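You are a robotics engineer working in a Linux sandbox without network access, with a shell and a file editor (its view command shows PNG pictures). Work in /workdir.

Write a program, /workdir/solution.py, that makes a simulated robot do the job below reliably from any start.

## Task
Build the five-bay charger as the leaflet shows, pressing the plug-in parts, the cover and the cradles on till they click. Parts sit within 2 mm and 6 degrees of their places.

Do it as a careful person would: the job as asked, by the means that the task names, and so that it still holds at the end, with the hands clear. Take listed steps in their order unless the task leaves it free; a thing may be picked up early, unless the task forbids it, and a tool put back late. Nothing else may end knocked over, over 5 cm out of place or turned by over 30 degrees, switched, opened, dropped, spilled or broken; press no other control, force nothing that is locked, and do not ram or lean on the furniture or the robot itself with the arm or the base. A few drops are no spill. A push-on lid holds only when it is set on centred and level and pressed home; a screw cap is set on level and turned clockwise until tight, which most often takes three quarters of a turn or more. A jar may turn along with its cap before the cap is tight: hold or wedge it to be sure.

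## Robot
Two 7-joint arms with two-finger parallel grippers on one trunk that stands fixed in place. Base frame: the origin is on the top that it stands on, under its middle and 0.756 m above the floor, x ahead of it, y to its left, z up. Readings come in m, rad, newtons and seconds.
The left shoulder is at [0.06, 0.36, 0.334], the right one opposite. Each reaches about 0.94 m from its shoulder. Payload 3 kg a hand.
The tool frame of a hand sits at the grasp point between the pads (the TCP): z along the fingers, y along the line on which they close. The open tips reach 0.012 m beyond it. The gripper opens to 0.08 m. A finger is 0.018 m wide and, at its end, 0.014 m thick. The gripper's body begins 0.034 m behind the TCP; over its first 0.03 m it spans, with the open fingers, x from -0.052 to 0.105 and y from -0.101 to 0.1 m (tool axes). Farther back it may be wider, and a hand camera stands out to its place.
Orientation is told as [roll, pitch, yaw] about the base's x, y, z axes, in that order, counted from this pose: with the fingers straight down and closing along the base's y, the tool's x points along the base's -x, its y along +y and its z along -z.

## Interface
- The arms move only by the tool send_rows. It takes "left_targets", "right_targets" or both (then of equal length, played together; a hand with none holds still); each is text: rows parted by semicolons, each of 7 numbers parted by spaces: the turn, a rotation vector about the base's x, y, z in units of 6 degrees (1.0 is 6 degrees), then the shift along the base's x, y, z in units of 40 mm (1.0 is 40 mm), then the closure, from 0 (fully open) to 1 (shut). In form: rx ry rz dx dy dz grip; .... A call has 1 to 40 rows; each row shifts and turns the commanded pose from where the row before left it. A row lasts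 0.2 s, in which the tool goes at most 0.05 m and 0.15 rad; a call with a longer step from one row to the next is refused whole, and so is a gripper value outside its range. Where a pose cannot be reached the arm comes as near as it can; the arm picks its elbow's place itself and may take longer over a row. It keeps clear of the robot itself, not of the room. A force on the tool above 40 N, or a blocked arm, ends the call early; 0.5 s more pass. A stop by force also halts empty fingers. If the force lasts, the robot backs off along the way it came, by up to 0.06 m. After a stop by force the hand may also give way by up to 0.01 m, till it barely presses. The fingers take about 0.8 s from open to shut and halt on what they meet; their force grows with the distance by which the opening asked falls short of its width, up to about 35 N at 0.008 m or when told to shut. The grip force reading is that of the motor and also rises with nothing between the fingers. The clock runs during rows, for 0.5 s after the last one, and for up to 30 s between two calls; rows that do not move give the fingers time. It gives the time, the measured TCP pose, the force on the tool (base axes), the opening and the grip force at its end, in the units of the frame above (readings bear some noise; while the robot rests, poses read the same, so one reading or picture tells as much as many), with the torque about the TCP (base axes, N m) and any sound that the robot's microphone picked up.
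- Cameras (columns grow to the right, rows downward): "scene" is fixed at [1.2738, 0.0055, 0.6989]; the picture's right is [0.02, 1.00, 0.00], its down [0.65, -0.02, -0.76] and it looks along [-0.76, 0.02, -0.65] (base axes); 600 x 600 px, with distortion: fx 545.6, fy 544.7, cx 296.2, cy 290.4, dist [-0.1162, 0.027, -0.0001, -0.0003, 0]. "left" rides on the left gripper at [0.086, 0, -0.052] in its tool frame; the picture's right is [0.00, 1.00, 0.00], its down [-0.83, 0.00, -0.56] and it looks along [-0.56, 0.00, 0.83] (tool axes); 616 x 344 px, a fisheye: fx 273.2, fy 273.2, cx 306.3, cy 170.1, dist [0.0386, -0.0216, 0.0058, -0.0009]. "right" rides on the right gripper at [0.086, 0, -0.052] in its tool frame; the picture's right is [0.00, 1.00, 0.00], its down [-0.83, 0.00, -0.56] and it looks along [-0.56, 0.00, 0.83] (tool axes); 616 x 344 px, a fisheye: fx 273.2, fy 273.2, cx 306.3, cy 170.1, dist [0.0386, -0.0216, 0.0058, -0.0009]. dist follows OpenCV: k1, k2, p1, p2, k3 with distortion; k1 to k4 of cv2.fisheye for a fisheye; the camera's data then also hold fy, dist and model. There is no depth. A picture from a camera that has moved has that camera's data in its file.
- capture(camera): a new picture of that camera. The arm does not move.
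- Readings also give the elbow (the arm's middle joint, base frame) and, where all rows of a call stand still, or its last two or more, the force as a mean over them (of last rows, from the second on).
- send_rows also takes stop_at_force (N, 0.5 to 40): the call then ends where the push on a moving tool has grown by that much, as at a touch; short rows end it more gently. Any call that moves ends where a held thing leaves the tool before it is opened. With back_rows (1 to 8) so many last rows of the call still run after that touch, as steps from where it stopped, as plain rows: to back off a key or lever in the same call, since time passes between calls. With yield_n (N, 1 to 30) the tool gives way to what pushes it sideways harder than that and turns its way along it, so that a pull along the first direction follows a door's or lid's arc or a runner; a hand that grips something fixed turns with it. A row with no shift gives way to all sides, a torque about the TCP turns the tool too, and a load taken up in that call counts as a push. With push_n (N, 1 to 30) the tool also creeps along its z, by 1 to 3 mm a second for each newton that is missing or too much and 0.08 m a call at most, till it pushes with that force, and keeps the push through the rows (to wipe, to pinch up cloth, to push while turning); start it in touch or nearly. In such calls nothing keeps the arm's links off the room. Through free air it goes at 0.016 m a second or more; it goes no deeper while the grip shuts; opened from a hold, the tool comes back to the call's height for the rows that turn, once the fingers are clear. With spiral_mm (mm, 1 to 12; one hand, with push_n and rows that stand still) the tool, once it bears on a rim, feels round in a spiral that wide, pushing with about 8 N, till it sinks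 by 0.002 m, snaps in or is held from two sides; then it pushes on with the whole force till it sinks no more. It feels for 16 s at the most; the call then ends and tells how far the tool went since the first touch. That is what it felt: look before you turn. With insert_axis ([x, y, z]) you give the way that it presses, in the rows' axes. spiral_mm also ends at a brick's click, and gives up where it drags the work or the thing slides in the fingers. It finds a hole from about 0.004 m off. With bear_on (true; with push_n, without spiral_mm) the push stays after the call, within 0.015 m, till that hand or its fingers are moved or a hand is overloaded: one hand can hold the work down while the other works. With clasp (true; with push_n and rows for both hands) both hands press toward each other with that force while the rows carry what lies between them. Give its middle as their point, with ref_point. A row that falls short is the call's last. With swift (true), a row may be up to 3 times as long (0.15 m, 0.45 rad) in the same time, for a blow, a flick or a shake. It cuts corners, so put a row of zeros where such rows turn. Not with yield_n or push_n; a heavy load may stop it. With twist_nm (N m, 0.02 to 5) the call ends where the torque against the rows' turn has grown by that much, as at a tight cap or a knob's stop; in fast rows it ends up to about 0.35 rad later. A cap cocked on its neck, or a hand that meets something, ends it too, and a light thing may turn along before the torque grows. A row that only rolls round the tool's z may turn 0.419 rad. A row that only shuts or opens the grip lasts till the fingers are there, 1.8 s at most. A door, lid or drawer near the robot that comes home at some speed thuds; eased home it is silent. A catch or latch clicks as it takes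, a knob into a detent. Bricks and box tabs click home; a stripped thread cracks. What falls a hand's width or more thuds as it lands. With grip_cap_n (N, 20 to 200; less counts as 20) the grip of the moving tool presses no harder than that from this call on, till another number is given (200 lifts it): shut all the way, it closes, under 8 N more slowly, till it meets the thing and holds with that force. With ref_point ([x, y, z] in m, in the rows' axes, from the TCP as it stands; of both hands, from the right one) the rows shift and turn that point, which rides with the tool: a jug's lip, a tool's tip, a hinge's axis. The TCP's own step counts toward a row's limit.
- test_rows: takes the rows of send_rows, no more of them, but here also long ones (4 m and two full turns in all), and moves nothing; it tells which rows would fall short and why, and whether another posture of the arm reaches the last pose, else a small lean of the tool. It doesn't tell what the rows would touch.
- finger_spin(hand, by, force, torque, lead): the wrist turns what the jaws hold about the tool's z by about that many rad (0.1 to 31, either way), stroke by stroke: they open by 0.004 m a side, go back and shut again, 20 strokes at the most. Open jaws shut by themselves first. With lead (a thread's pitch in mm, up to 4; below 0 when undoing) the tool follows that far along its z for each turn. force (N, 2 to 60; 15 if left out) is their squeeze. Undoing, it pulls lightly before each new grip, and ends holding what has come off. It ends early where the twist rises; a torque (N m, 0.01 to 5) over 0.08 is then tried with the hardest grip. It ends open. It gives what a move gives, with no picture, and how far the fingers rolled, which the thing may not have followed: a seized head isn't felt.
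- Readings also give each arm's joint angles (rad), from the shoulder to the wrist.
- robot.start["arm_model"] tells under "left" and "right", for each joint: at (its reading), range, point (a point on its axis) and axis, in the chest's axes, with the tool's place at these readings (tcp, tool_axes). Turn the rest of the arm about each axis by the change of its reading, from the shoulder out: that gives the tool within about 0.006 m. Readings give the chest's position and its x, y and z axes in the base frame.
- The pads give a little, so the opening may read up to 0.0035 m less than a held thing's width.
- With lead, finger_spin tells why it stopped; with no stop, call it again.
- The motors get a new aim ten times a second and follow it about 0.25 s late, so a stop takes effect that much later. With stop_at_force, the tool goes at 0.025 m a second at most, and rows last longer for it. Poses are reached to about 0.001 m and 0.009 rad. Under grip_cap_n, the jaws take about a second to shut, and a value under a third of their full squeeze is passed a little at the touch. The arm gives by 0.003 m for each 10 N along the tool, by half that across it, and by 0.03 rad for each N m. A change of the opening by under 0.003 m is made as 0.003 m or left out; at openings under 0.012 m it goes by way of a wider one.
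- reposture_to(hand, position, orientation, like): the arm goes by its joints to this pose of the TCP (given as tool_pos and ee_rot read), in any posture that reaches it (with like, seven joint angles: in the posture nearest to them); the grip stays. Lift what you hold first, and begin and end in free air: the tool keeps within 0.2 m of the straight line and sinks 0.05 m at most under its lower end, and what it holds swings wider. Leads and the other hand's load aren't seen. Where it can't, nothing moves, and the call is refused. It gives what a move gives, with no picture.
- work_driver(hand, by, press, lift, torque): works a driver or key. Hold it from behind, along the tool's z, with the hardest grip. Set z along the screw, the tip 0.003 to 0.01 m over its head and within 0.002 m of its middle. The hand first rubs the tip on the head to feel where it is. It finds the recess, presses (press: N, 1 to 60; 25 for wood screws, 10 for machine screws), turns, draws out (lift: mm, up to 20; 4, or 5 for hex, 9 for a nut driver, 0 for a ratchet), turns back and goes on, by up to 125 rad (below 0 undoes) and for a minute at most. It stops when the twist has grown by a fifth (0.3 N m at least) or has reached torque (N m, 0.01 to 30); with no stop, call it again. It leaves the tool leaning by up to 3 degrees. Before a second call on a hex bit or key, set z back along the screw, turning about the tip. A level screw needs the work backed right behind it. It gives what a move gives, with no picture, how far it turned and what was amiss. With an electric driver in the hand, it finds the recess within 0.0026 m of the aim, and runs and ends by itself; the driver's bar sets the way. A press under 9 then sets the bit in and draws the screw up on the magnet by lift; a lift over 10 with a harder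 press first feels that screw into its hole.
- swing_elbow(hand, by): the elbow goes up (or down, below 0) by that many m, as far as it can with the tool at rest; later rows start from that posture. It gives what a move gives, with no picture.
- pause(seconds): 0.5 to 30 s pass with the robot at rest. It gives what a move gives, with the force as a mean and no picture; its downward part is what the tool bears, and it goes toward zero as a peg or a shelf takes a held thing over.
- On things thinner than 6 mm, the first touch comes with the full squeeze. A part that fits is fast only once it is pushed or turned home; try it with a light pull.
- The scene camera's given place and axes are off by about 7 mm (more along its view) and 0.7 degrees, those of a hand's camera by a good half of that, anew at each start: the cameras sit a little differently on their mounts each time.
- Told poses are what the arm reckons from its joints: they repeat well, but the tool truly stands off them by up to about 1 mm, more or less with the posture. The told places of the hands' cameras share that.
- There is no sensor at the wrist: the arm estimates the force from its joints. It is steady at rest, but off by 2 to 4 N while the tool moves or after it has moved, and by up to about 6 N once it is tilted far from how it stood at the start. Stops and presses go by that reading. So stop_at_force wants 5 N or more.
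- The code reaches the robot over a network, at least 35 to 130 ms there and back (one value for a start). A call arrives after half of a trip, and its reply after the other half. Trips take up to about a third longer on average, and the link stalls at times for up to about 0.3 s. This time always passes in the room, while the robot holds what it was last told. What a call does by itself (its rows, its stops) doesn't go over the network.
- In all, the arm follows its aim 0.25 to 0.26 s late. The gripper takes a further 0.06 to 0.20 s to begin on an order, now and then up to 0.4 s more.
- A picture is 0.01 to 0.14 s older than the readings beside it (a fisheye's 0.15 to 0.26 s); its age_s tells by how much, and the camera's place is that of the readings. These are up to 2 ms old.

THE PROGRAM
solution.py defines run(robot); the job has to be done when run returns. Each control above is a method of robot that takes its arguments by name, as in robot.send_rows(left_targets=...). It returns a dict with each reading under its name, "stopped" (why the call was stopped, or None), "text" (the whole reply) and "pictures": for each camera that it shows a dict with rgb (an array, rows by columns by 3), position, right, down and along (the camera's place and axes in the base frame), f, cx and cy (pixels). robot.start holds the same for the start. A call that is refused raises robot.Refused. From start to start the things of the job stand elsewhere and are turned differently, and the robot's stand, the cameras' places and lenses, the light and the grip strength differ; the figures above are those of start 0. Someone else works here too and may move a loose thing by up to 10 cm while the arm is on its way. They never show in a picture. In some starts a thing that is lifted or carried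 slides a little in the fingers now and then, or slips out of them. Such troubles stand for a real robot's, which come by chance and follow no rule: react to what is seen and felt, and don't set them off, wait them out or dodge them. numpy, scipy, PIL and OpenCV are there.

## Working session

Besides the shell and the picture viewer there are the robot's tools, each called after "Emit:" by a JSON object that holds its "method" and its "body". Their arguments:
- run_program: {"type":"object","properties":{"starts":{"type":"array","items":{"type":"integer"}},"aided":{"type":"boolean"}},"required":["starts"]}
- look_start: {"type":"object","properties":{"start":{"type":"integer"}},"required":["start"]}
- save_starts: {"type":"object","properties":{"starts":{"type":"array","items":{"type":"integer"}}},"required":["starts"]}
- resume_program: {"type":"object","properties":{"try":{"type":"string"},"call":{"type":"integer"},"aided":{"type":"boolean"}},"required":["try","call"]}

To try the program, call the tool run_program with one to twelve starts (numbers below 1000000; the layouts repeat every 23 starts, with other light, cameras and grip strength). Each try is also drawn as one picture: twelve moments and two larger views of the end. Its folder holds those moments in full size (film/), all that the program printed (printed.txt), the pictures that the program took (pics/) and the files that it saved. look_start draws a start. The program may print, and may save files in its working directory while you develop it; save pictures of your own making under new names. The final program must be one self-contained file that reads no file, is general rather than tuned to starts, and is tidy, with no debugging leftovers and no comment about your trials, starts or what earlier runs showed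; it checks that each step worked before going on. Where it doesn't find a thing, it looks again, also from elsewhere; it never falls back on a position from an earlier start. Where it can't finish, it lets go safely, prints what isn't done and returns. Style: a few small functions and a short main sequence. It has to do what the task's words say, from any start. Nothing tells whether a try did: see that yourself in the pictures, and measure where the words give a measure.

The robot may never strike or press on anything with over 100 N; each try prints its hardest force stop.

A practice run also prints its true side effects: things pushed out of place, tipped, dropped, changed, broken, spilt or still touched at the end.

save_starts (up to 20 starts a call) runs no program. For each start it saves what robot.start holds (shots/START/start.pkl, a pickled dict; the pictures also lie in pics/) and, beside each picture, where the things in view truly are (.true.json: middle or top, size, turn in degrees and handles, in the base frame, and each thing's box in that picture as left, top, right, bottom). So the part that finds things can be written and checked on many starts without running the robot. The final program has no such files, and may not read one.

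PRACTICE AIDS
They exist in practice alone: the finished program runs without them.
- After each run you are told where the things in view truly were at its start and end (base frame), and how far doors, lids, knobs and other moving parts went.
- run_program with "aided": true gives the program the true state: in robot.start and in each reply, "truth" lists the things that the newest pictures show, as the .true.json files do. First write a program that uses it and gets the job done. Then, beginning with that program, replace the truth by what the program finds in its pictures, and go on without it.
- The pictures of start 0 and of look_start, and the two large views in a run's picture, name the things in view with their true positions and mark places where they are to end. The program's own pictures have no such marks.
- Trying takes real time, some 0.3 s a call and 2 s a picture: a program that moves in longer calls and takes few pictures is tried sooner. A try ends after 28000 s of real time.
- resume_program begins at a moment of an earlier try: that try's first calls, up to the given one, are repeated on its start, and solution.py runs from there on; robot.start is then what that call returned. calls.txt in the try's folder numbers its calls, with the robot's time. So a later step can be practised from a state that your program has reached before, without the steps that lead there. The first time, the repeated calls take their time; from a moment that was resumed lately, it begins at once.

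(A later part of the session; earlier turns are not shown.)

```bash
cd /workdir; cat dev/ed.py; cat dev/build.sh
```

```text
def sub(f,a,b):
    import glob
    f=glob.glob('/workdir/src/%s*'%f)[0];s=open(f).read();assert s.count(a)==1,(f,a,s.count(a));open(f,'w').write(s.replace(a,b))
#!/bin/bash
# build.sh [extra files]: solution.py = src + extras
cd /workdir; cat src/*.py "$@" > solution.py; python3 -m py_compile solution.py && wc -l solution.py
```

```bash
cd /workdir && cat src/10_geometry.py src/20_models.py src/30_vision.py
```

```text
"""Build the five-bay charger.

Lengths are in mm, angles in rad, and poses are 4 x 4 matrices. Every thing is a union of
boxes, which serves both to find it in the pictures and to keep the hands clear of it.
"""
import collections
import contextlib
import functools
import itertools

import cv2
import numpy as np
from scipy.ndimage import gaussian_filter
from scipy.optimize import least_squares
from scipy.spatial import ConvexHull
from scipy.spatial.transform import Rotation

X, Y, Z = np.eye(3)
DEG = np.pi / 180
inv, norm = np.linalg.inv, np.linalg.norm


# ---------------------------------------------------------------- geometry

def pose(place=(0, 0, 0), turn=(0, 0, 0)):
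    """A pose from a place and a rotation vector or matrix."""
    out = np.eye(4)
    turn = np.asarray(turn, float)
    out[:3, :3] = turn if turn.ndim == 2 else cv2.Rodrigues(turn)[0]
    out[:3, 3] = place
    return out


def apply(frame, points):
    return np.asarray(points, float) @ frame[:3, :3].T + frame[:3, 3]


def nudged(frame, step):
    """The pose turned about its own origin by step[:3] and shifted by step[3:]."""
    return pose(frame[:3, 3] + step[3:], pose(turn=step[:3])[:3, :3] @ frame[:3, :3])


def offset(start, end):
    """The step that nudges one pose into another."""
    turn = Rotation.from_matrix(end[:3, :3] @ start[:3, :3].T).as_rotvec()
    return np.r_[turn, end[:3, 3] - start[:3, 3]]


def raised(frame, height):
    return pose(Z * height) @ frame


def levelled(frame):
    return pose(frame[:3, 3], Z * np.arctan2(frame[1, 0], frame[0, 0]))


def unit(vectors):
    return vectors / (norm(vectors, axis=-1, keepdims=True) + 1e-12)


def box(half_x, half_y, bottom, top, x=0, y=0):
    return [[(x - half_x, x + half_x), (y - half_y, y + half_y), (bottom, top)]]


def ring(half_x, half_y, wall, bottom, top, x=0, y=0):
    """Four walls round an opening of the given half size."""
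    return [part for side in (-1, 1) for part in
            box(wall / 2, half_y + wall, bottom, top, x + side * (half_x + wall / 2), y)
            + box(half_x + wall, wall / 2, bottom, top, x, y + side * (half_y + wall / 2))]


def distance(boxes, points):
    """Signed distance from each point to the nearest box."""
    flat = np.ascontiguousarray(points.reshape(-1, 3).T)
    beyond = np.maximum(boxes[:, :, :1] - flat, flat - boxes[:, :, 1:])
    return (norm(np.maximum(beyond, 0), axis=1) + np.minimum(beyond.max(1), 0)).min(0).reshape(points.shape[:-1])


def blocked(boxes, eye, points):
    """Whether a box lies between the eye and each point."""
    sight = points - eye
    length = norm(sight, axis=1, keepdims=True)
    pace = (length / np.where(abs(sight) < 1e-9, 1e-9, sight)).astype(np.float32)
    enter, leave = 0, (length - 0.3).astype(np.float32)
    for axis in range(3):
        low, high = ((boxes[:, axis] + (0.03, -0.03) - eye[axis]).T.astype(np.float32))[:, None] * pace[:, axis, None]
        enter, leave = np.maximum(enter, np.minimum(low, high)), np.minimum(leave, np.maximum(low, high))
    return (enter < leave).any(1)


def edges_of(boxes, density):
    """Points on the outer edges of a union of boxes, each with the spans of its two faces."""
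    found = []
    for limits, axis in itertools.product(boxes, range(3)):
        count = int(np.ceil(np.ptp(limits[axis]) ** 0.6 * density))
        spans = list(limits)
        spans[axis] = limits[axis, 0] + (np.arange(count) + 0.5) / count * np.ptp(limits[axis])
        found += [(*point, axis) for point in itertools.product(*spans)]
    found = np.unique(np.round(found, 3), axis=0)
    points, ways = found[:, :3], np.eye(3)[found[:, 3].astype(int)]
    quarters = np.array([np.stack([a * np.roll(ways, 1, 1), b * np.roll(ways, 2, 1)], 1)
                         for a in (-1, 1) for b in (-1, 1)])
    probes = points + 0.02 * quarters.sum(2) + 0.011 * ways
    solid = distance(boxes, probes) < 0
    outer = np.flatnonzero(solid.sum(0) == 1)
    quarter = solid.argmax(0)[outer]
    faces, inside = quarters[quarter, outer], probes[quarter, outer]
    goes_on = [distance(boxes, inside[:, None] + faces * reach) < 0 for reach in np.arange(0.25, 10, 0.5)]
    return points[outer], faces * np.cumprod(goes_on, 0).sum(0)[..., None] / 2


def skin_of(boxes, step):
    """Points spread over the faces of boxes."""
    points = []
    for limits in boxes:
        axes = [np.linspace(*span, int(np.ceil(np.ptp(span) / step)) + 1) for span in limits]
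        grid = np.stack(np.meshgrid(*axes), -1).reshape(-1, 3)
        points.append(grid[distance(limits[None], grid) > -1e-6])
    return np.concatenate(points)


# ---------------------------------------------------------------- the kit

SIGHTS = unit(skin_of(np.array(box(3, 3, -3, 3)), 1.2))


class Shape:
    """Pieces, whose edges show in a picture, and plain boxes, which only take up room."""

    def __init__(self, name, pieces, plain=(), density=2.0, corners=None, bevel=0.0, colour=None):
        self.name, self.bevel, self.colour = name, bevel, colour
        self.boxes = np.array(sum(pieces, []) + list(plain), float)
        self.points, self.faces = map(np.concatenate, zip(*(edges_of(np.array(p, float), density) for p in pieces)))
        if corners:
            inset = corners - abs(self.points[:, :2])
            sharp = ~((inset > -0.2) & (inset < 5)).all(1)
            self.points, self.faces = self.points[sharp], self.faces[sharp]
        self.low, self.high = self.boxes[:, :, 0].min(0), self.boxes[:, :, 1].max(0)
        self.bounds = np.c_[self.low, self.high][None]
        self.middle, self.radius = (self.low + self.high) / 2, float(norm(self.high - self.low)) / 2

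    def outlines(self):
        """For each of the SIGHTS, 60 of the edge points that show from there."""
        shown = [np.flatnonzero(~blocked(self.boxes, self.middle + sight * 8 * self.radius, self.points))
                 for sight in SIGHTS]
        return np.array([points[np.linspace(0, len(points) - 1, 60).astype(int)] for points in shown])


class Part(Shape):
    """A shape to be built in.

    ups are its directions that may point up where it lies, rests those it may be set down with.
    Each of its handles is a box and the axes to grip it along. It goes depth mm into its
    seats on the shape called host, and snaps tells whether it must then be pressed till it clicks.
    """

    def __init__(self, name, colour, pieces, plain=(), *, ups, rests, handles, host, seats, depth,
                 snaps=False, twofold=False, **options):
        super().__init__(name, pieces, plain, colour=colour, **options)
        self.ups, self.rests, self.handles = unit(np.array(ups, float)), rests, handles
        self.host, self.seats, self.depth, self.snaps = host, [pose(seat) for seat in seats], depth, snaps
        self.twins = [pose(turn=Z * turn) for turn in (0, np.pi)[:1 + twofold]]
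        self.overlook = 190 if self.radius > 100 else 110  # the height from which a camera measures it well
        self.solid = Shape(name, [self.bounds.tolist()], density=0.01)
        skin = np.unique(skin_of(self.boxes, min(6, self.radius / 4)).round(1), axis=0)
        sides = ConvexHull(skin).equations
        self.hull = skin[(skin @ sides[:, :3].T + sides[:, 3]).max(1) > -0.1]


class Thing:
    """A shape in a pose, and how sure the pictures are of it."""

    def __init__(self, shape, frame):
        self.shape, self.pose, self.merit = shape, frame, 1.0

    @property
    def middle(self):
        return apply(self.pose, self.shape.middle)


SIDES = (-1, 1)
BAYS = (-92, -46, 0, 46, 92)
NESTS = list(itertools.product((180, 238, 296), (-15, 45)))

# The kit's frame: origin on the tray under the middle of the base, x towards the inlet's notch.
BASE = Shape("base", [
    box(1.25, 29, 0, 20, -123.75) + box(125, 29, 0, 2.5) + box(5.5, 8, 0, 5, 119.5)
    + [b for s in SIDES for b in box(125, 1.25, 0, 20, 0, s * 27.75) + box(1.25, 10.5, 0, 20, 123.75, s * 18.5)]],
    [b for s in SIDES for b in ring(35.4, 8.4, 1.5, 0, 5.5, s * 50) + box(3.5, 3.5, 0, 13, s * 103, 14)
     + box(3.5, 3.5, 0, 13, s * 103, -14) + box(1.8, 1.8, 0, 19, s * 103, -14)], 1.0, (125, 29), colour="black")
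FITTINGS = Shape("stops, nests and rails on the tray", [
    [b for s in SIDES for t in SIDES
     for b in box(10.8, 3.7, 0, 7.7, s * 122.85, t * 33.9) + box(3.7, 10.8, 0, 7.7, s * 129.95, t * 26.8)],
    [b for x, y in NESTS for b in ring(6, 4, 4, 0, 8, x, y)]],
    [b for s in SIDES for b in box(3, 26, 0, 8, s * 70, 93) + box(3, 36, 0, 4, s * 69, 177)], 1.0, colour="black")
TRAY = Shape("tray", [box(349.3, 149.25, -9, 0, 0, 75)], density=1)
LANDMARKS = (BASE, FITTINGS, TRAY)
LEAFLET = Shape("leaflet", [box(210, 152, -2, 0, 0, 152)], density=1)
TABLE = Shape("table", [box(2000, 2000, -500, -9)], density=0.01)
OUT_OF_BOUNDS = Shape("space off the table's corner", [box(400, 400, 0, 2000, -930, -640)], density=0.01)
POLE = Shape("pole between the arms", [box(55, 55, 0, 1200)], density=0.01)

INLET = Part("power inlet", "blue",
             [box(4.08, 11, 0, 14.5, -2.92) + box(1.25, 11, 0, 14.5, 5.75) + box(7, 7.7, 0, 14.5)],
             ups=[Z, X, -X, Y], rests=[Z, X, -X, Y, -Y], handles=[(box(7, 11, 0, 14.5), [X, Y, Z])],
             host=BASE, seats=[(120.9, 0, 5)], depth=15)
BAR = Part("ballast bar", "grey", [box(35, 8, 0, 10)],
           ups=[Z, Y], rests=[Z, Y], handles=[(box(35, 8, 0, 10), [X, Y, Z])],
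           host=BASE, seats=[(s * 50, 0, 2.5) for s in SIDES], depth=3, twofold=True)
BOARD = Part("circuit board", "green",
             [box(109, 20, 0, 1.6), box(7.3, 5.3, 1.6, 8.6, -23, -11)] + [box(7.3, 5.3, 1.6, 8.6, x, 6) for x in BAYS],
             ups=[Z], rests=[], handles=[(box(7.3, 5.3, 1.6, 8.6, 0, 6), [X])],
             host=BASE, seats=[(0, 0, 13)], depth=6, density=1.2)
MODULE = Part("controller module", "grey", [box(11, 7, 0, 8), box(5, 3, -5, 0)], box(4, 2, -6, 0),
              ups=[Z, -Z, Y, X, (0, 6, 4.8), (6, 0, 6.8)], rests=[X, -X, Y, -Y, -Z],
              handles=[(box(11, 7, 0, 8), [X, Y])],
              host=BOARD, seats=[(-23, -11, 21.6)], depth=6, snaps=True, twofold=True, bevel=0.22)
BLOCK = Part("contact block", "orange",
             [box(7, 6, 0, 10), box(5, 3, -5, 0), box(0.7, 0.7, 10, 18.3, -3.25) + box(0.7, 0.7, 10, 18.3, 3.25)],
             box(4, 2, -6, 0), ups=[Y, X, Z], rests=[Y, -Y, X, -X],
             handles=[(box(7, 6, 0, 10), [X, Y]), (box(4, 0.7, -6, 18.3), [Z])],
             host=BOARD, seats=[(x, 6, 21.6) for x in BAYS], depth=6, snaps=True, twofold=True, bevel=0.22)
COVER = Part("cover", "grey",
             [ring(122.5, 26.5, 2.5, 0, 16) + [b for x in BAYS for b in ring(14, 18, 10, 14, 16, x)]
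              + [b for s in SIDES for b in box(5, 28, 14, 16, s * 119)]],
             [b for s in SIDES for b in box(120, 0.7, -4, 0, 0, s * 25.5)],
             ups=[Z], rests=[], handles=[(box(32, 10, 14, 16), [X]), (box(10, 29, 0, 16), [Y])],
             host=BASE, seats=[(0, 0, 20)], depth=4, snaps=True, density=1.2, corners=(125, 29))
STRIPE = np.linspace((-105, -26, 16), (105, -26, 16))  # the green line along the front of the cover
CRADLE = Part("cradle", "black", [ring(16.5, 21.5, 2.5, 0, 12.5) + box(19, 24, 0, 2) + box(16, 1.25, 0, 23, 0, 22.75)],
              box(13.7, 17.7, -6, 0), ups=[Z, X, -X, Y, -Y, (0, 1, -4.4)], rests=[Z, X, -X, Y, -Y],
              handles=[(box(19, 24, 0, 12.5), [X, Y])],
              host=COVER, seats=[(x, 0, 36) for x in BAYS], depth=6, snaps=True, corners=(19, 24))

# The hand, in the tool's frame; a finger's frame lies on its pad.
MOUNT = pose((86, 0, -52), -Y * 34.16 * DEG) @ pose(turn=Z * 90 * DEG)
FINGER = Shape("finger", [box(8.85, 4.75, -5.6, 9.4, 0, 4.75), box(8.85, 2.4, -5.6, 9.4, 0, 11.9)],
               box(5, 7, 9.4, 11.5, 0, 7.2) + box(9.5, 6, -15, -6.5, 0, 15) + box(10.5, 7, -36, -15, 0, 20))
PALM = Shape("palm", [box(14, 101, -50, -34) + box(21, 102, -70, -50) + box(28, 103, -100, -70)
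                      + box(15, 16, -82, -45, -37) + box(40, 12, -100, -70, 60)], density=0.01)
CLAW = Shape("room that a finger takes", [box(8.75, 7.25, -6.5, 12, 0, 7.25)], FINGER.boxes[-2:].tolist(), 0.01)
CAMERA = Shape("camera", [box(12, 12, -25, -1)], density=0.01)


def fingers(opening, shape=CLAW):
    return [Thing(shape, pose(turn=Z * turn) @ pose(Y * opening / 2)) for turn in (0, np.pi)]


def placed(frame, things):
    return [Thing(thing.shape, frame @ thing.pose) for thing in things]


WRIST = [Thing(PALM, np.eye(4)), Thing(CAMERA, MOUNT)]


def gaps(points, things, limit):
    """The distance from each point to the nearest of the things, or the limit if that is less."""
    found = np.full(points.shape[:-1], float(limit))
    for thing in things:
        local = apply(inv(thing.pose), points)
        near = distance(thing.shape.bounds, local) < limit
        found[near] = np.minimum(found[near], distance(thing.shape.boxes, local[near]))
    return found


def room_for(riders, frames, things, limit):
    """For each frame, the least gap between the things and those that ride on it, or the limit if that is less."""
    boxes = frames[:, None] @ [rider.pose @ pose(limits.mean(1)) for rider in riders for limits in rider.shape.boxes]
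    halves = np.concatenate([np.ptp(rider.shape.boxes, axis=2) / 2 for rider in riders])
    found = np.full(len(frames), float(limit))
    centres, radii = boxes[..., :3, 3].copy(), norm(halves, axis=1) + limit
    for thing in things:
        back, sizes = inv(thing.pose), np.ptp(thing.shape.boxes, axis=2) / 2
        frame, n = np.nonzero(distance(thing.shape.bounds, apply(back, centres)) < radii)
        local = back @ boxes[frame, n]
        spans, middles = local[:, :3, :3] * halves[n, None], thing.shape.boxes.mean(2)
        b, a = np.nonzero(np.all([abs(local[:, i, 3] - middles[:, i, None]) - sizes[:, i, None]
                                  < abs(spans[:, i]) @ np.ones(3) + limit for i in range(3)], 0))
        own = local[a, :3, :3].mT
        axes = unit(np.hstack([own, own * 0 + np.eye(3)] + [own @ np.cross(np.eye(3), axis) for axis in (X, Y, Z)]))
        gap = abs(axes @ (local[a, :3, 3] - middles[b])[..., None]) - abs(axes) @ sizes[b, :, None]
        np.minimum.at(found, frame[a], (gap[..., 0] - abs(axes @ spans[a]) @ np.ones(3)).max(1))
    return found

# ---------------------------------------------------------------- fitting shapes to pictures

NEAR = (6, 4, 3, 2, 2, 1.5, 1.5)
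WIDE = (16, 14, 12, 10, 8, 6) + NEAR


def told_pose(picture):
    left, _, right = np.linalg.svd(np.c_[picture["right"], picture["down"], picture["along"]])
    return pose(np.array(picture["position"]) * 1000, left @ right)


class View:
    """A picture, the pose of its camera, and the parts of the hand that stand in front of it."""

    def __init__(self, picture, frame, own=()):
        self.picture, self.pose, self.own, self.grains = picture, frame, list(own), {}
        self.light = cv2.GaussianBlur((picture["rgb"] / np.float32(255)) ** 2.2, (0, 0), 0.7)
        self.image = 255 * self.light ** (1 / 2.2)
        self.focus = np.array([picture["f"], picture["fy"]])
        self.centre = np.array([picture["cx"], picture["cy"]])
        self.fisheye = picture["model"] == "fisheye"
        self.bend = np.array(picture["dist"])[[3, 2, 1, 0] if self.fisheye else [4, 1, 0]]

    @property
    def eye(self):
        return self.pose[:3, 3]

    def project(self, points):
        local = (points - self.eye) @ self.pose[:3, :3]
        aside = np.hypot(local[..., 0], local[..., 1]) + 1e-9
        angle = np.arctan2(aside, local[..., 2])
        angle = np.minimum(angle, 1.7) if self.fisheye else np.tan(np.minimum(angle, 0.9))
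        radius = angle * np.polyval(np.r_[self.bend, 1], angle ** 2)
        return local[..., :2] * (radius / aside)[..., None] * self.focus + self.centre

    def slope(self, points):
        """The pixels of points, and how they move per mm."""
        pixels = self.project(points)
        return pixels, np.stack([self.project(points + axis * 0.01) - pixels for axis in (X, Y, Z)], -1) * 100

    def grain(self, blur):
        """At each pixel, the doubled angle across an edge as a complex number, of size near 1 if the edge is clear."""
        blur = 1.5 ** max(-1, round(np.log(blur) / np.log(1.5)))
        if blur not in self.grains:
            image = cv2.GaussianBlur(self.image, (0, 0), blur)
            down, right = np.gradient(image * (1 + blur), axis=(0, 1))
            doubled = (right + 1j * down) ** 2
            self.grains[blur] = doubled.sum(2) / (abs(doubled).sum(2) + (4 + 0.1 * image.mean(2)) ** 2)
        return self.grains[blur]

    def sees(self, points, things):
        """Whether each point lies in the picture, hidden by none of the things."""
        pixels = self.project(points)
        seen = (pixels > 6).all(1) & (pixels < np.array(self.image.shape[1::-1]) - 7).all(1)
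        if self.fisheye:
            seen &= norm(pixels - self.centre, axis=1) < 280
        for thing in placed(self.pose, self.own) + list(things):
            near = np.flatnonzero(seen)
            near = near[norm(np.cross(unit(points[near] - self.eye), thing.middle - self.eye), axis=1)
                        < thing.shape.radius]
            if len(near):
                back = inv(thing.pose)
                seen[near] = ~blocked(thing.shape.boxes, apply(back, self.eye), apply(back, points[near]))
        return seen

    def facing(self, thing):
        """For each of the thing's edge points, how many of its two faces are turned to the camera."""
        sight = thing.shape.points - apply(inv(thing.pose), self.eye)
        return (np.einsum("nfj,nj->nf", thing.shape.faces, sight) > 0).sum(1)

    def edges(self, thing, others=()):
        """The thing's edge points that show here, bar those that a thin face crowds against another edge."""
        points, faces = apply(thing.pose, thing.shape.points), thing.shape.faces @ thing.pose[:3, :3].T
        slope, facing = self.slope(points)[1], self.facing(thing)
        along = np.einsum("nij,nj->ni", slope, unit(np.cross(faces[:, 0], faces[:, 1])))
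        width = abs(np.einsum("ni,nij,nfj->nf", unit(along)[:, ::-1] * (1, -1), slope, faces))
        clear = (facing == 1) | ((facing == 2) & (width.min(1) > 3.5))
        chosen = np.flatnonzero(clear & (norm(along, axis=1) > 0.2 * norm(slope, axis=(1, 2))))
        return chosen[self.sees(points[chosen], [thing] + [t for t in others if t is not thing])]

    def match(self, thing, chosen, reach):
        """For edge points: how their pixel moves with the pose, how far off the picture's edge is, its strength."""
        faces = thing.shape.faces[chosen]
        points = apply(thing.pose, thing.shape.points[chosen] + thing.shape.bevel * unit(faces).sum(1))
        pixels, slope = self.slope(points)
        along = unit(np.einsum("nij,nj->ni", slope, np.cross(faces[:, 0], faces[:, 1]) @ thing.pose[:3, :3].T))
        across = along[:, ::-1] * (1, -1)
        steps = np.arange(-np.ceil(reach) - 1.5, np.ceil(reach) + 1.6, 0.5)
        line = pixels[:, None] + across[:, None] * steps[:, None]
        profile = sum(sample(self.light, line + along[:, None] * shift) for shift in (-1.5, 0, 1.5)) / 3
        rise = norm(profile[:, 2:] - profile[:, :-2], axis=2)
        before, here, after = rise[:, :-2], rise[:, 1:-1], rise[:, 2:]
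        contrast = ((here >= before) & (here > after)) * here / np.sqrt(abs(profile[:, 2:-2]).mean(2) + 0.005)
        best = np.arange(len(points)), (np.sqrt(contrast) * np.exp(-(steps[2:-2] / reach) ** 2)).argmax(1)
        before, here, after, contrast = before[best], here[best], after[best], contrast[best]
        miss = steps[2:-2][best[1]] + (contrast > 0) * (after - before) / np.maximum(8 * here - 4 * (before + after), 1e-9)
        return points, np.einsum("ni,nij->nj", across, slope), miss, contrast ** 2 / (contrast ** 2 + 0.05 ** 2)


def sample(image, pixels):
    return cv2.remap(image, pixels.astype(np.float32), None, cv2.INTER_CUBIC, borderMode=cv2.BORDER_REPLICATE)


def spread(turn, shift, axes=np.eye(3)):
    """The weight of a guessed pose that may be off by so many degrees and mm about and along the axes."""
    both = np.kron(np.eye(2), axes[:3, :3])
    return both @ np.diag(1 / np.r_[np.ones(3) * turn * DEG, np.ones(3) * shift] ** 2) @ both.T


def fit(sightings, frame, prior, others=(), reaches=NEAR):
    """Move a frame, and the things that ride on it, till their edges lie on those in the views.

    sightings are pairs of a view and a thing. Returns the frame and the weight of the evidence.
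    """
    now, weight = frame, np.zeros((6, 6))
    for turn, reach in enumerate(reaches):
        moved = placed(now @ inv(frame), [thing for _, thing in sightings])
        if turn % 3 == 0:
            still = [t for t in others if not any(t is thing for _, thing in sightings)]
            shown = [view.edges(thing, still + [t for (v, _), t in zip(sightings, moved) if v is view])
                     for (view, _), thing in zip(sightings, moved)]
        weight, drive = np.zeros((6, 6)), prior @ offset(now, frame)
        for (view, _), thing, chosen in zip(sightings, moved, shown):
            if len(chosen):
                points, pull, miss, strength = view.match(thing, chosen, reach)
                rows = np.c_[np.cross(points - now[:3, 3], pull), pull]
                trust = strength / (1 + (3 * miss / reach) ** 2) * (1.5 / reach) ** 2
                weight += rows.T @ (rows * trust[:, None])
                drive += rows.T @ (trust * miss)
        now = nudged(now, np.linalg.solve(weight + prior, drive))
    return now, weight


def anchor(view, marks, prior, others):
    """Correct the pose of a view's camera by things whose poses are known."""
    seen, _ = fit([(view, mark) for mark in marks], view.pose, prior, others)
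    view.pose = view.pose @ inv(seen) @ view.pose


def agreement(thing, views, others=()):
    """The share of the thing's edges that the views show in place. Its far ends count most, faint creases least."""
    marks, weights = [], []
    for view in views:
        chosen = view.edges(thing, others)
        if len(chosen):
            _, pull, miss, strength = view.match(thing, chosen, 2.5)
            left = miss
            for _ in range(3):  # the camera may stand a little off its reckoned place
                trust = strength * np.exp(-(left / 2) ** 2) / len(miss)
                left = miss - pull @ np.linalg.solve(pull.T * trust @ pull + 0.2 * np.eye(3), pull.T * trust @ miss)
            marks += list(np.sqrt(strength) * np.exp(-left ** 2))
            excuse = 0.75 * (view.facing(thing)[chosen] == 2) * (1 - strength)
            weights += list((400 + norm(thing.shape.points[chosen] - thing.shape.middle, axis=1) ** 2) * (1 - excuse))
    return np.dot(marks, weights) / (sum(weights) + 2500)


def likeness(shape, frames, shifts, views, blur):
    """A quick score for the shape in each of the frames, moved by each of that frame's shifts."""
    total = 0
    for view in views:
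        sight = view.eye - frames[:, :3, 3] - frames[:, :3, :3] @ shape.middle
        chosen = shape.outlines[(np.einsum("na,nab->nb", sight, frames[:, :3, :3]) @ SIGHTS.T).argmax(1)]
        pixels, slope = view.slope(shape.points[chosen] @ frames[:, :3, :3].mT + frames[:, None, :3, 3])
        ways = np.cross(shape.faces[:, 0], shape.faces[:, 1])[chosen] @ frames[:, :3, :3].mT
        along = (unit(np.einsum("npia,npa->npi", slope, ways)) @ (1, -1j)).astype(np.complex64)
        grain = np.pad(view.grain(blur * view.focus[0] / norm(sight[0])), 1)
        column, row = (np.clip(pixels[:, None, :, i] + shifts @ slope[:, :, i].mT + 1.5, 0, grain.shape[1 - i] - 1)
                       .astype(int) for i in (0, 1))
        total = total - (grain[row, column] @ along[..., None] ** 2)[..., 0].real / chosen.shape[1]
    return total / len(views)


def likeliest(shape, frames, shifts, views, blur, count=1):
    """The best few of those poses, no two of them turned nearly alike."""
    shifts = np.broadcast_to(shifts, (len(frames), *shifts.shape[-2:]))
    scores = np.concatenate([likeness(shape, frames[n:n + 50], shifts[n:n + 50], views, blur)
                             for n in range(0, len(frames), 50)])
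    found = []
    for n in np.argsort(-scores.max(1)):
        if len(found) < count and all(norm(offset(frames[n], other)[:3]) > 20 * DEG for other in found):
            found.append(pose(shifts[n, scores[n].argmax()]) @ frames[n])
    return found
```

```bash
cd /workdir && cat src/40_arm.py src/50_finding.py src/55_parts.py
```

```text
# ---------------------------------------------------------------- an arm

# Balls round the right arm stretched straight up, from its shoulder: link, x, y, z, radius.
BALLS = np.array([(1, 0, 0, 130, 65), (1, 0, 0, 230, 60), (2, 82, -50, 316, 68), (2, 82, 50, 316, 68),
                  (3, 0, 0, 400, 60), (3, 0, 0, 470, 60), (4, 0, 45, 520, 55), (4, 0, 85, 580, 40),
                  (4, 0, 90, 635, 40), (4, 0, 72, 700, 58), (5, 0, 0, 700, 55), (5, -85, 0, 670, 52),
                  (5, -85, 0, 715, 52), (6, -88, 0, 770, 50), (6, -133, -45, 782, 30)])


class Trouble(Exception):
    """A step did not go as meant."""


class Arm:
    """An arm's kinematics, its latest readings and its simple moves."""

    def __init__(self, robot, side):
        self.robot, self.side, self.mount = robot, side, MOUNT
        self.load, self.width, self.source, self.clicked = [], 0, None, False
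        model, chest = robot.start["arm_model"][side], np.array(robot.start["chest position"])
        self.limits = np.array(model["range"]).T
        self.axes, self.pivots = unit(np.array(model["axis"])), (model["point"] + chest) * 1000
        stretch = self.links(-np.array([model["at"]]))[0]
        self.axes = np.einsum("jab,jb->ja", stretch[:, :3, :3], self.axes)
        self.pivots = np.array([apply(link, pivot) for link, pivot in zip(stretch, self.pivots)])
        self.stretched = stretch[-1] @ pose((model["tcp"] + chest) * 1000, np.transpose(model["tool_axes"]))
        self.balls = self.pivots[0] + BALLS[:, 1:4] * (1, 1 if side == "right" else -1, 1)
        self.parked = np.array([0.35 if side == "right" else 0, -0.3, 0, 1.5, 0, 1.94, 0])
        self.read(robot.start)
        self.jaws = min(self.opening, 80)

    def links(self, joints):
        """For each posture, how each link has moved from the stretched arm."""
        moves = np.tile(np.eye(4), (len(joints), 7, 1, 1))
        for j, (axis, pivot) in enumerate(zip(self.axes, self.pivots)):
            cross, angle = np.cross(np.eye(3), axis), joints[:, j, None, None]
            moves[:, j, :3, :3] += np.sin(angle) * cross + (1 - np.cos(angle)) * (cross @ cross)
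            moves[:, j, :3, 3] = pivot - moves[:, j, :3, :3] @ pivot
            if j:
                moves[:, j] = moves[:, j - 1] @ moves[:, j]
        return moves

    def tools(self, joints):
        return self.links(joints)[:, -1] @ self.stretched

    def body(self, joints):
        links = self.links(joints)[:, BALLS[:, 0]]
        return np.einsum("njab,jb->nja", links[..., :3, :3], self.balls) + links[..., :3, 3]

    def solve(self, goals, start=None, swivel=0):
        """Elbow-up postures for the tool poses, and the strain of each, which is infinite if out of reach."""
        joints = np.tile([0, 0.4, 0, 1.8, 0, 0.9, 0] if start is None else start, (len(goals), 1))
        if start is None:
            way = goals[:, :3, 3] - 200 * goals[:, :3, 2] - self.pivots[0]
            joints[:, 0] = np.arctan2(way[:, 1], way[:, 0]) * self.axes[0, 2]
        for turn in range(26):
            links = self.links(joints)
            tools = links[:, -1] @ self.stretched
            axes, pivots = (np.einsum("njab,jb->nja", links[..., :3, :3], v) for v in (self.axes, self.pivots))
            levers = tools[:, None, :3, 3] - pivots - links[..., :3, 3]
            effect = np.concatenate([axes * 300, np.cross(axes, levers)], 2)
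            twist = Rotation.from_matrix(goals[:, :3, :3] @ tools[:, :3, :3].mT).as_rotvec()
            miss = np.c_[twist * 300, (goals - tools)[:, :3, 3]]
            relax = (swivel - joints) * (0, 0, 0.6, 0, 0.3 * (swivel == 0), 0, 0) * (turn < 21 and start is None)
            rest = miss - np.einsum("nj,nja->na", relax, effect)
            step = relax + (effect @ np.linalg.solve(effect.mT @ effect + 200 * np.eye(6), rest[..., None]))[..., 0]
            joints += step / np.maximum(1, abs(step[:, :6]).max(1, keepdims=True) / 0.4)
            joints[:, :6] = np.clip(joints[:, :6], *self.limits[:, :6])
            joints[:, 3] = np.maximum(joints[:, 3], 0.6)
        if start is None:
            joints[:, 6] -= np.round((joints[:, 6] - self.limits[:, 6].mean()) / (2 * np.pi)) * 2 * np.pi
        spare = np.minimum(joints - self.limits[0], self.limits[1] - joints)
        spare[:, 3] = np.minimum(spare[:, 3], joints[:, 3] - 0.5)
        strain = (np.maximum(0, 1 - spare / 0.5) ** 2).sum(1) * 3 + 0.3 * joints[:, 2] ** 2 + 0.15 * joints[:, 4] ** 2
        return joints, np.where((norm(miss, axis=1) < 1) & (spare.min(1) > 0.1), strain, np.inf)

    def read(self, reply):
        turn = Rotation.from_euler("xyz", reply[self.side + "_ee_rot"]).as_matrix() * (-1, 1, -1)
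        self.reply, self.tool = reply, pose(np.array(reply[self.side + "_tool_pos"]) * 1000, turn)
        self.joints, self.force = np.array(reply[self.side + "_joint angles"]), np.array(reply[self.side + "_ft_force"])
        self.opening, heard = reply[self.side + "_opening"] * 1000, str(reply.get("heard"))
        if "snap" in heard or "pop" in heard:
            self.clicked = heard.rfind("snap") > heard.rfind("pop")
        if self.load and self.opening < self.width - 5:
            raise Trouble(f"the {self.load.pop().shape.name} slipped out of the fingers")
        return not reply["stopped"]

    def rows(self, step, count, **options):
        """Send the same step so many times. Returns whether nothing stopped the arm."""
        row = " ".join(f"{value:.5f}" for value in (*step[:3] / (6 * DEG), *step[3:] / 40, 1 - self.jaws / 80))
        try:
            return self.read(self.robot.send_rows(**{self.side + "_targets": ";".join([row] * count)}, **options))
        except self.robot.Refused as refusal:
            raise Trouble(f"the {self.side} arm refused a move: {refusal}")

    def move(self, goal, pace=20, **options):
        """Go straight to a pose, by at most pace mm a row."""
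        step = offset(self.tool, goal)
        count = min(40, int(max(norm(step[:3]) / 0.1, norm(step[3:]) / pace)) + 1)
        return self.rows(step / count, count, **options)

    def push(self, force, way=-Z, **options):
        """Push, and then relax where the tool has got to. Returns the force that it met."""
        self.rows(np.zeros(6), 12, push_n=force, insert_axis=unit(way).tolist(), **options)
        met = self.force
        if not self.reposture(self.tool, self.joints):
            self.rows(np.zeros(6), 12, push_n=1, insert_axis=unit(way).tolist())
        return met

    def reposture(self, goal, joints):
        """Returns whether the robot took the order."""
        turn = Rotation.from_matrix(goal[:3, :3] * (-1, 1, -1)).as_euler("xyz")
        try:
            reply = self.robot.reposture_to(hand=self.side, position=(goal[:3, 3] / 1000).tolist(),
                                            orientation=turn.tolist(), like=joints.tolist())
        except self.robot.Refused:
            return False
        if not self.read(reply):
            raise Trouble(reply["stopped"])
        return True

    def swing(self, joints):
        """Go by the joints to a posture; in stages if the way curves widely or the robot declines it whole."""
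        halfway = (self.joints + joints) / 2
        middle, goal = self.tools(np.array([halfway, joints]))
        bulge = (middle - (self.tool + goal) / 2)[:3, 3]
        if norm(bulge) < 170 and bulge[2] > -45 and self.reposture(goal, joints):
            return
        if abs(joints - self.joints).max() > 0.3:
            self.swing(halfway)
            self.swing(joints)
        elif not self.move(goal):
            raise Trouble(self.reply["stopped"])

    def grip(self, jaws):
        if abs(min(jaws, 80) - self.jaws) > 0.5:
            self.jaws = min(jaws, 80)
            self.rows(np.zeros(6), 1)


# ---------------------------------------------------------------- finding things

def grid(xs, ys, z=0):
    return np.stack(np.broadcast_arrays(*np.meshgrid(xs, ys), z), -1).astype(float)


def find_kit(view):
    """The pose of the light tray with the dark base on it, from a view in the robot's frame."""
    plan = sample(view.image[..., 0], view.project(grid(np.arange(-100, 1200, 4), np.arange(-600, 800, 4))))
    cells = grid(np.arange(-400, 401, 4), np.arange(-400, 401, 4))
    guesses = []
    for heading in np.arange(0, 360, 3) * DEG:
        local = apply(pose(TRAY.middle * (1, 1, 0), -Z * heading), cells)
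        outside, base = distance(TRAY.boxes, local), distance(np.array(box(127, 31, 0, 1)), local)
        sketch = np.where(outside > 0, 0.4, base > 0).astype(np.float32)
        near = outside < 25
        sketch = near * (sketch - sketch[near].mean())
        _, score, _, corner = cv2.minMaxLoc(cv2.matchTemplate(plan, sketch, cv2.TM_CCORR))
        guesses.append((score, pose((300 + 4 * corner[0], 4 * corner[1] - 200, 0), Z * heading)))
    best = max(guesses, key=lambda guess: guess[0])[1]
    options = []
    for turn in (0, np.pi):
        kit = best @ pose(turn=Z * turn) @ pose(-TRAY.middle * (1, 1, 0))
        kit, _ = fit([(view, Thing(shape, kit)) for shape in LANDMARKS], kit, spread((1, 1, 3), 12), reaches=WIDE)
        options.append((agreement(Thing(BASE, kit), [view]), kit))
    return max(options, key=lambda option: option[0])


def find_leaflet(view):
    """The leaflet that leans behind the tray, from a view in the kit's frame."""
    shifts, options = grid(np.arange(-150, 151, 6), np.arange(-10, 11, 5)).reshape(-1, 3), []
    for y in range(200, 340, 20):
        frames = np.array([pose((0, y, TABLE.high[2]), Z * turn * DEG) @ pose(turn=X * 60 * DEG) for turn in range(-24, 25, 2)])
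        leaflet = Thing(LEAFLET, likeliest(LEAFLET, frames, shifts, [view], 6)[0])
        leaflet.pose, _ = fit([(view, leaflet)], leaflet.pose, spread((0.3, 0.3, 3), (20, 20, 1)), reaches=WIDE[3:])
        options.append((agreement(leaflet, [view]), leaflet))
    return max(options, key=lambda option: option[0])


def find_tcp(views):
    """Where the point between the fingers lies in the frame of the camera that took the views."""
    views = [(View(view.picture, np.eye(4)), view.own) for view in views]
    shifts = np.array(list(itertools.product(np.arange(-12, 12.1, 1.5), repeat=3)))
    scores = sum(likeness(FINGER, finger.pose[None], shifts[None], [view], 1.2) for view, own in views for finger in own[:2])
    shift = pose(shifts[scores.argmax()])
    fingers = [(view, Thing(FINGER, shift @ finger.pose)) for view, own in views for finger in own[:2]]
    return fit(fingers, shift @ inv(MOUNT), spread(0.05, 3))[0][:3, 3]


def find_mount(views, tools, kit):
    """The true place of a hand camera on its tool, and of the kit, from views of the tray and the fingers."""
    tcp = find_tcp(views)
    mount = inv(pose(tcp, MOUNT[:3, :3].T))
    for view, tool in zip(views, tools):
        view.pose = inv(kit) @ tool @ mount
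    turns = np.array([pose(turn=Z * turn * DEG) for turn in range(-2, 3)])
    shifts = np.array(list(itertools.product(np.arange(-44, 45, 4.0), repeat=3)))
    scores = sum(likeness(shape, turns, shifts, views, 4) for shape in LANDMARKS)
    turn, shift = np.unravel_index(scores.argmax(), scores.shape)
    kit = kit @ pose(shifts[shift]) @ turns[turn]

    def misfit(steps):
        place, camera = nudged(kit, np.r_[0, 0, steps[:4]]), nudged(mount, steps[4:])
        misses = [root @ offset(seen, view.pose @ inv(tool @ camera) @ place)
                  for view, tool, (seen, root) in zip(views, tools, fits)]
        return np.r_[np.ravel(misses), 10 * apply(camera, tcp)]

    for reaches in (WIDE[3:], NEAR, NEAR[2:]):
        fits = []
        for view, tool in zip(views, tools):
            view.pose = inv(kit) @ tool @ mount
            seen, weight = fit([(view, Thing(shape, np.eye(4))) for shape in LANDMARKS], np.eye(4),
                               spread(0.3, 2), reaches=reaches)
            fits.append((seen, np.linalg.cholesky(inv(inv(weight + spread(90, 900)) + inv(spread(0.1, 0.5)))).T))
        steps = least_squares(misfit, np.zeros(10), loss="soft_l1", x_scale="jac").x
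        kit, mount = nudged(kit, np.r_[0, 0, steps[:4]]), nudged(mount, steps[4:])
    return mount, kit, misfit(np.zeros(10)).std()


def tint(colours, name):
    """How surely, from 0 to 1, each colour is the named one."""
    red, green, blue = np.moveaxis(np.log(np.maximum(colours, 0) + 8), -1, 0)
    bright, neutral = colours.mean(-1), 3 - 10 * abs(blue - red + 0.05)
    tests = {"orange": (10 * (red - green) - 1.5, 10 * (green - blue) - 1),
             "blue": (10 * (blue + 0.6 * red - 1.6 * green) - 0.7, 10 * (blue - red) - 2),
             "green": (10 * (green - red) - 0.5, 10 * (green - blue)),
             "black": (neutral, (105 - bright) / 60),
             "grey": (neutral, (bright - 35) / 30)}
    return np.clip(np.minimum(*tests[name]), 0, 1)


def cues(part, cells, views, things):
    """A map of where such a part may lie: its colour, and corners that no known thing accounts for."""
    total, count = 0, 0.3
    for view in views:
        shown = view.sees(cells.reshape(-1, 3), things).reshape(cells.shape[:2]).astype(np.float32)
        shown = cv2.erode(shown, np.ones((3, 3))) * (200 / norm(cells - view.eye, axis=-1)) ** 2
        colours = sample(view.image, view.project(cells))
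        cue = tint(colours, part.colour)
        if part.colour == "grey":
            down, right = np.gradient(np.log(np.maximum(colours, 0).mean(2) + 20))
            doubled = (shown > 0) * cue * (right + 1j * down) ** 2 / (right ** 2 + down ** 2 + 0.002)
            cue = gaussian_filter(abs(doubled), 3) - 0.8 * abs(gaussian_filter(doubled, 3))
        total, count = total + shown * cue, count + shown
    return gaussian_filter(total / count, part.radius / 6)


def floor_under(points, things):
    """The height of whatever lies level under each point."""
    heights = np.full(points.shape[:-1], TABLE.high[2])
    for thing in things:
        local = apply(inv(thing.pose), points)
        for (xs, ys, zs) in thing.shape.boxes if thing.pose[2, 2] > 0.99 and thing.shape.high[2] < 30 else ():
            over = (local[..., 0] > xs[0]) & (local[..., 0] < xs[1]) & (local[..., 1] > ys[0]) & (local[..., 1] < ys[1])
            heights[over] = np.maximum(heights[over], zs[1] + thing.pose[2, 3])
    return heights


def lying(part, up, heading):
    """The pose, about its middle, of a part that lies with the given direction up."""
    return pose(turn=Z * heading) @ pose(turn=Rotation.align_vectors([Z], [up])[0].as_matrix()) @ pose(-part.middle)


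def share(colour, points, views, things):
    """How much of what the views show at the points is of that colour."""
    colours = [sample(view.image, view.project(points)[None])[0, view.sees(points, things)] for view in views]
    return tint(np.concatenate(colours), colour).sum() / (sum(map(len, colours)) + 1)


def merit(thing, views, things):
    """How well the views bear a part out, in its edges and its colour."""
    part, things = thing.shape, [other for other in things if other is not thing]
    inside = apply(thing.pose, part.points + 0.2 * part.faces.sum(1))[::3]
    score = agreement(thing, views, things) * min(1, 0.4 + share(part.colour, inside, views, things))
    if part is COVER:
        score *= min(1, 0.7 + share("green", apply(thing.pose, STRIPE), views, things))
    return score


def oddness(thing, things):
    """A discount on a part's merit for leaning, lying upside down, floating, or sinking into what is under it."""
    lean = np.arccos(min(1, (abs(thing.shape.ups) @ abs(thing.pose[2, :3])).max()))
    others = [other for other in things if other is not thing] + [Thing(TABLE, np.eye(4))]
    gap = gaps(apply(thing.pose, thing.shape.hull), others, 5).min()
    return min(lean, 0.08) + 0.05 * (thing.pose[2, 2] < -0.5) + np.clip(0.1 * (abs(gap) - 1.5), 0, 0.3)


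def surest(things):
    return max(things, key=lambda thing: thing.merit)


def refine(part, frame, views, things, leaning):
    """The part as fitted to the views from a pose that is nearly right."""
    thing, prior = Thing(part, frame), spread(100 / part.radius, 3) if leaning else spread((0.5, 0.5, 10), (5, 5, 0.2))
    middle, _ = fit([(view, thing) for view in views], frame @ pose(part.middle), prior, things, (4, 3, 3, 2.5, 2.5))
    thing.pose = middle @ pose(-part.middle)
    thing.merit = merit(thing, views, things) - oddness(thing, things)
    return thing


def settle(part, frame, views, things, leaning):
    """Refine a rough pose, by ever finer trials and then by a fit."""
    free = (leaning, leaning, 1)
    turns = np.array(list(itertools.product(*[range(-n, n + 1) for n in free]))) * min(5, 200 / part.radius) * DEG
    shifts = np.array(list(itertools.product(range(-3, 4), range(-3, 4), range(-2 * leaning, 2 * leaning + 1))))
    for scale in (1, 0.5):
        frames = np.array([nudged(frame @ pose(part.middle), np.r_[turn * scale, 0, 0, 0]) for turn in turns])
        step = 0.04 * part.radius * scale
        frame = likeliest(part, frames @ pose(-part.middle), shifts * step, views, 0.6 * step)[0]
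    return refine(part, frame, views, things, leaning)


def recognise(part, spot, views, things, leaning):
    """The part that best explains the views, lying near the spot either flat or leaning."""
    rim = spot + grid(*[np.linspace(-0.7, 0.7, 3) * part.radius] * 2).reshape(-1, 3)
    views = sorted(views, key=lambda view: -view.sees(rim, things).mean() * unit(view.eye - spot)[2] / norm(view.eye - spot))[:4]
    things = [t for t in things if norm(t.middle - spot) < t.shape.radius + part.radius + 60]
    headings = np.arange(0, 360, 12 if part.radius < 35 else 6) * DEG
    leans = [np.array([np.cos(way), np.sin(way), 0]) * lean * DEG
             for lean in (17, 34) for way in np.arange(0, 360, 1020 / lean) * DEG] if leaning else [Z * 0]
    frames = np.array([pose(spot, lean) @ lying(part, up, heading)
                       for lean in leans for up in part.ups[:1 if leaning else None] for heading in headings
                       if heading < 3.14 or abs(up[2]) < 1 or len(part.twins) == 1])
    span = np.arange(-2 * int(part.radius), 2 * int(part.radius) + 1)
    floor, reach = floor_under(spot + grid(span, span), things), 12 if part is BAR else 7
    shifts = np.tile(grid(*[np.arange(-reach, reach + 1) * 0.08 * part.radius] * 2).reshape(-1, 3), (len(frames), 1, 1))
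    for frame, moves in zip(frames, shifts):
        hull = apply(frame, part.hull)
        column, row = np.moveaxis((0.85 * (hull - spot) + moves[:, None] - span[0] + 0.5).astype(int)[..., :2], -1, 0)
        moves[:, 2] = (floor[row, column] - hull[:, 2]).max(1)
    rough = likeliest(part, frames, shifts, views, 0.05 * part.radius, 6)
    if part in (BOARD, COVER):  # they look much the same one bay further on
        rough, leaning = [frame @ pose(X * bay) for frame in rough[:2] for bay in BAYS], True
    return surest(settle(part, frame, views, things, leaning) for frame in rough)


def find_parts(part, count, cells, views, things, guesses=()):
    """Up to count such parts among the cells or near the guesses, the surest first."""
    cells = cells + Z * (np.ptp(part.boxes[0, 2]) / 2 + (10 if part.radius > 100 else 0))
    cue, options = cues(part, cells, views, things), []
    for _ in range(count + 7):
        peak = np.unravel_index(cue.argmax(), cue.shape)
        if cue[peak] < 0.03 or sum(thing.merit > 0.65 for thing in options) >= count:
            break
        known = things + [thing for thing in options if thing.merit > 0.55]
        best = recognise(part, cells[peak], views, known, False)
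        if best.merit < 0.65 and cue[peak] > 0.3:
            best = surest([best, recognise(part, cells[peak], views, known, True)])
        cue[norm(cells - cells[peak], axis=-1) < 0.7 * part.radius] = 0
        if best.merit > 0.55:
            cue[gaps(cells, [best], 6) < 5] = 0
        options.append(best)
    options += [settle(part, guess.pose, views, things, True) for guess in guesses]
    for thing in options:
        thing.merit = merit(thing, views, things) - oddness(thing, things)
    found = []
    for thing in sorted(options, key=lambda thing: -thing.merit):
        if thing.merit > 0.42 and gaps(thing.middle[None], [Thing(part.solid, t.pose) for t in found], 9)[0] > 2:
            found.append(thing)
    return found[:count]
```

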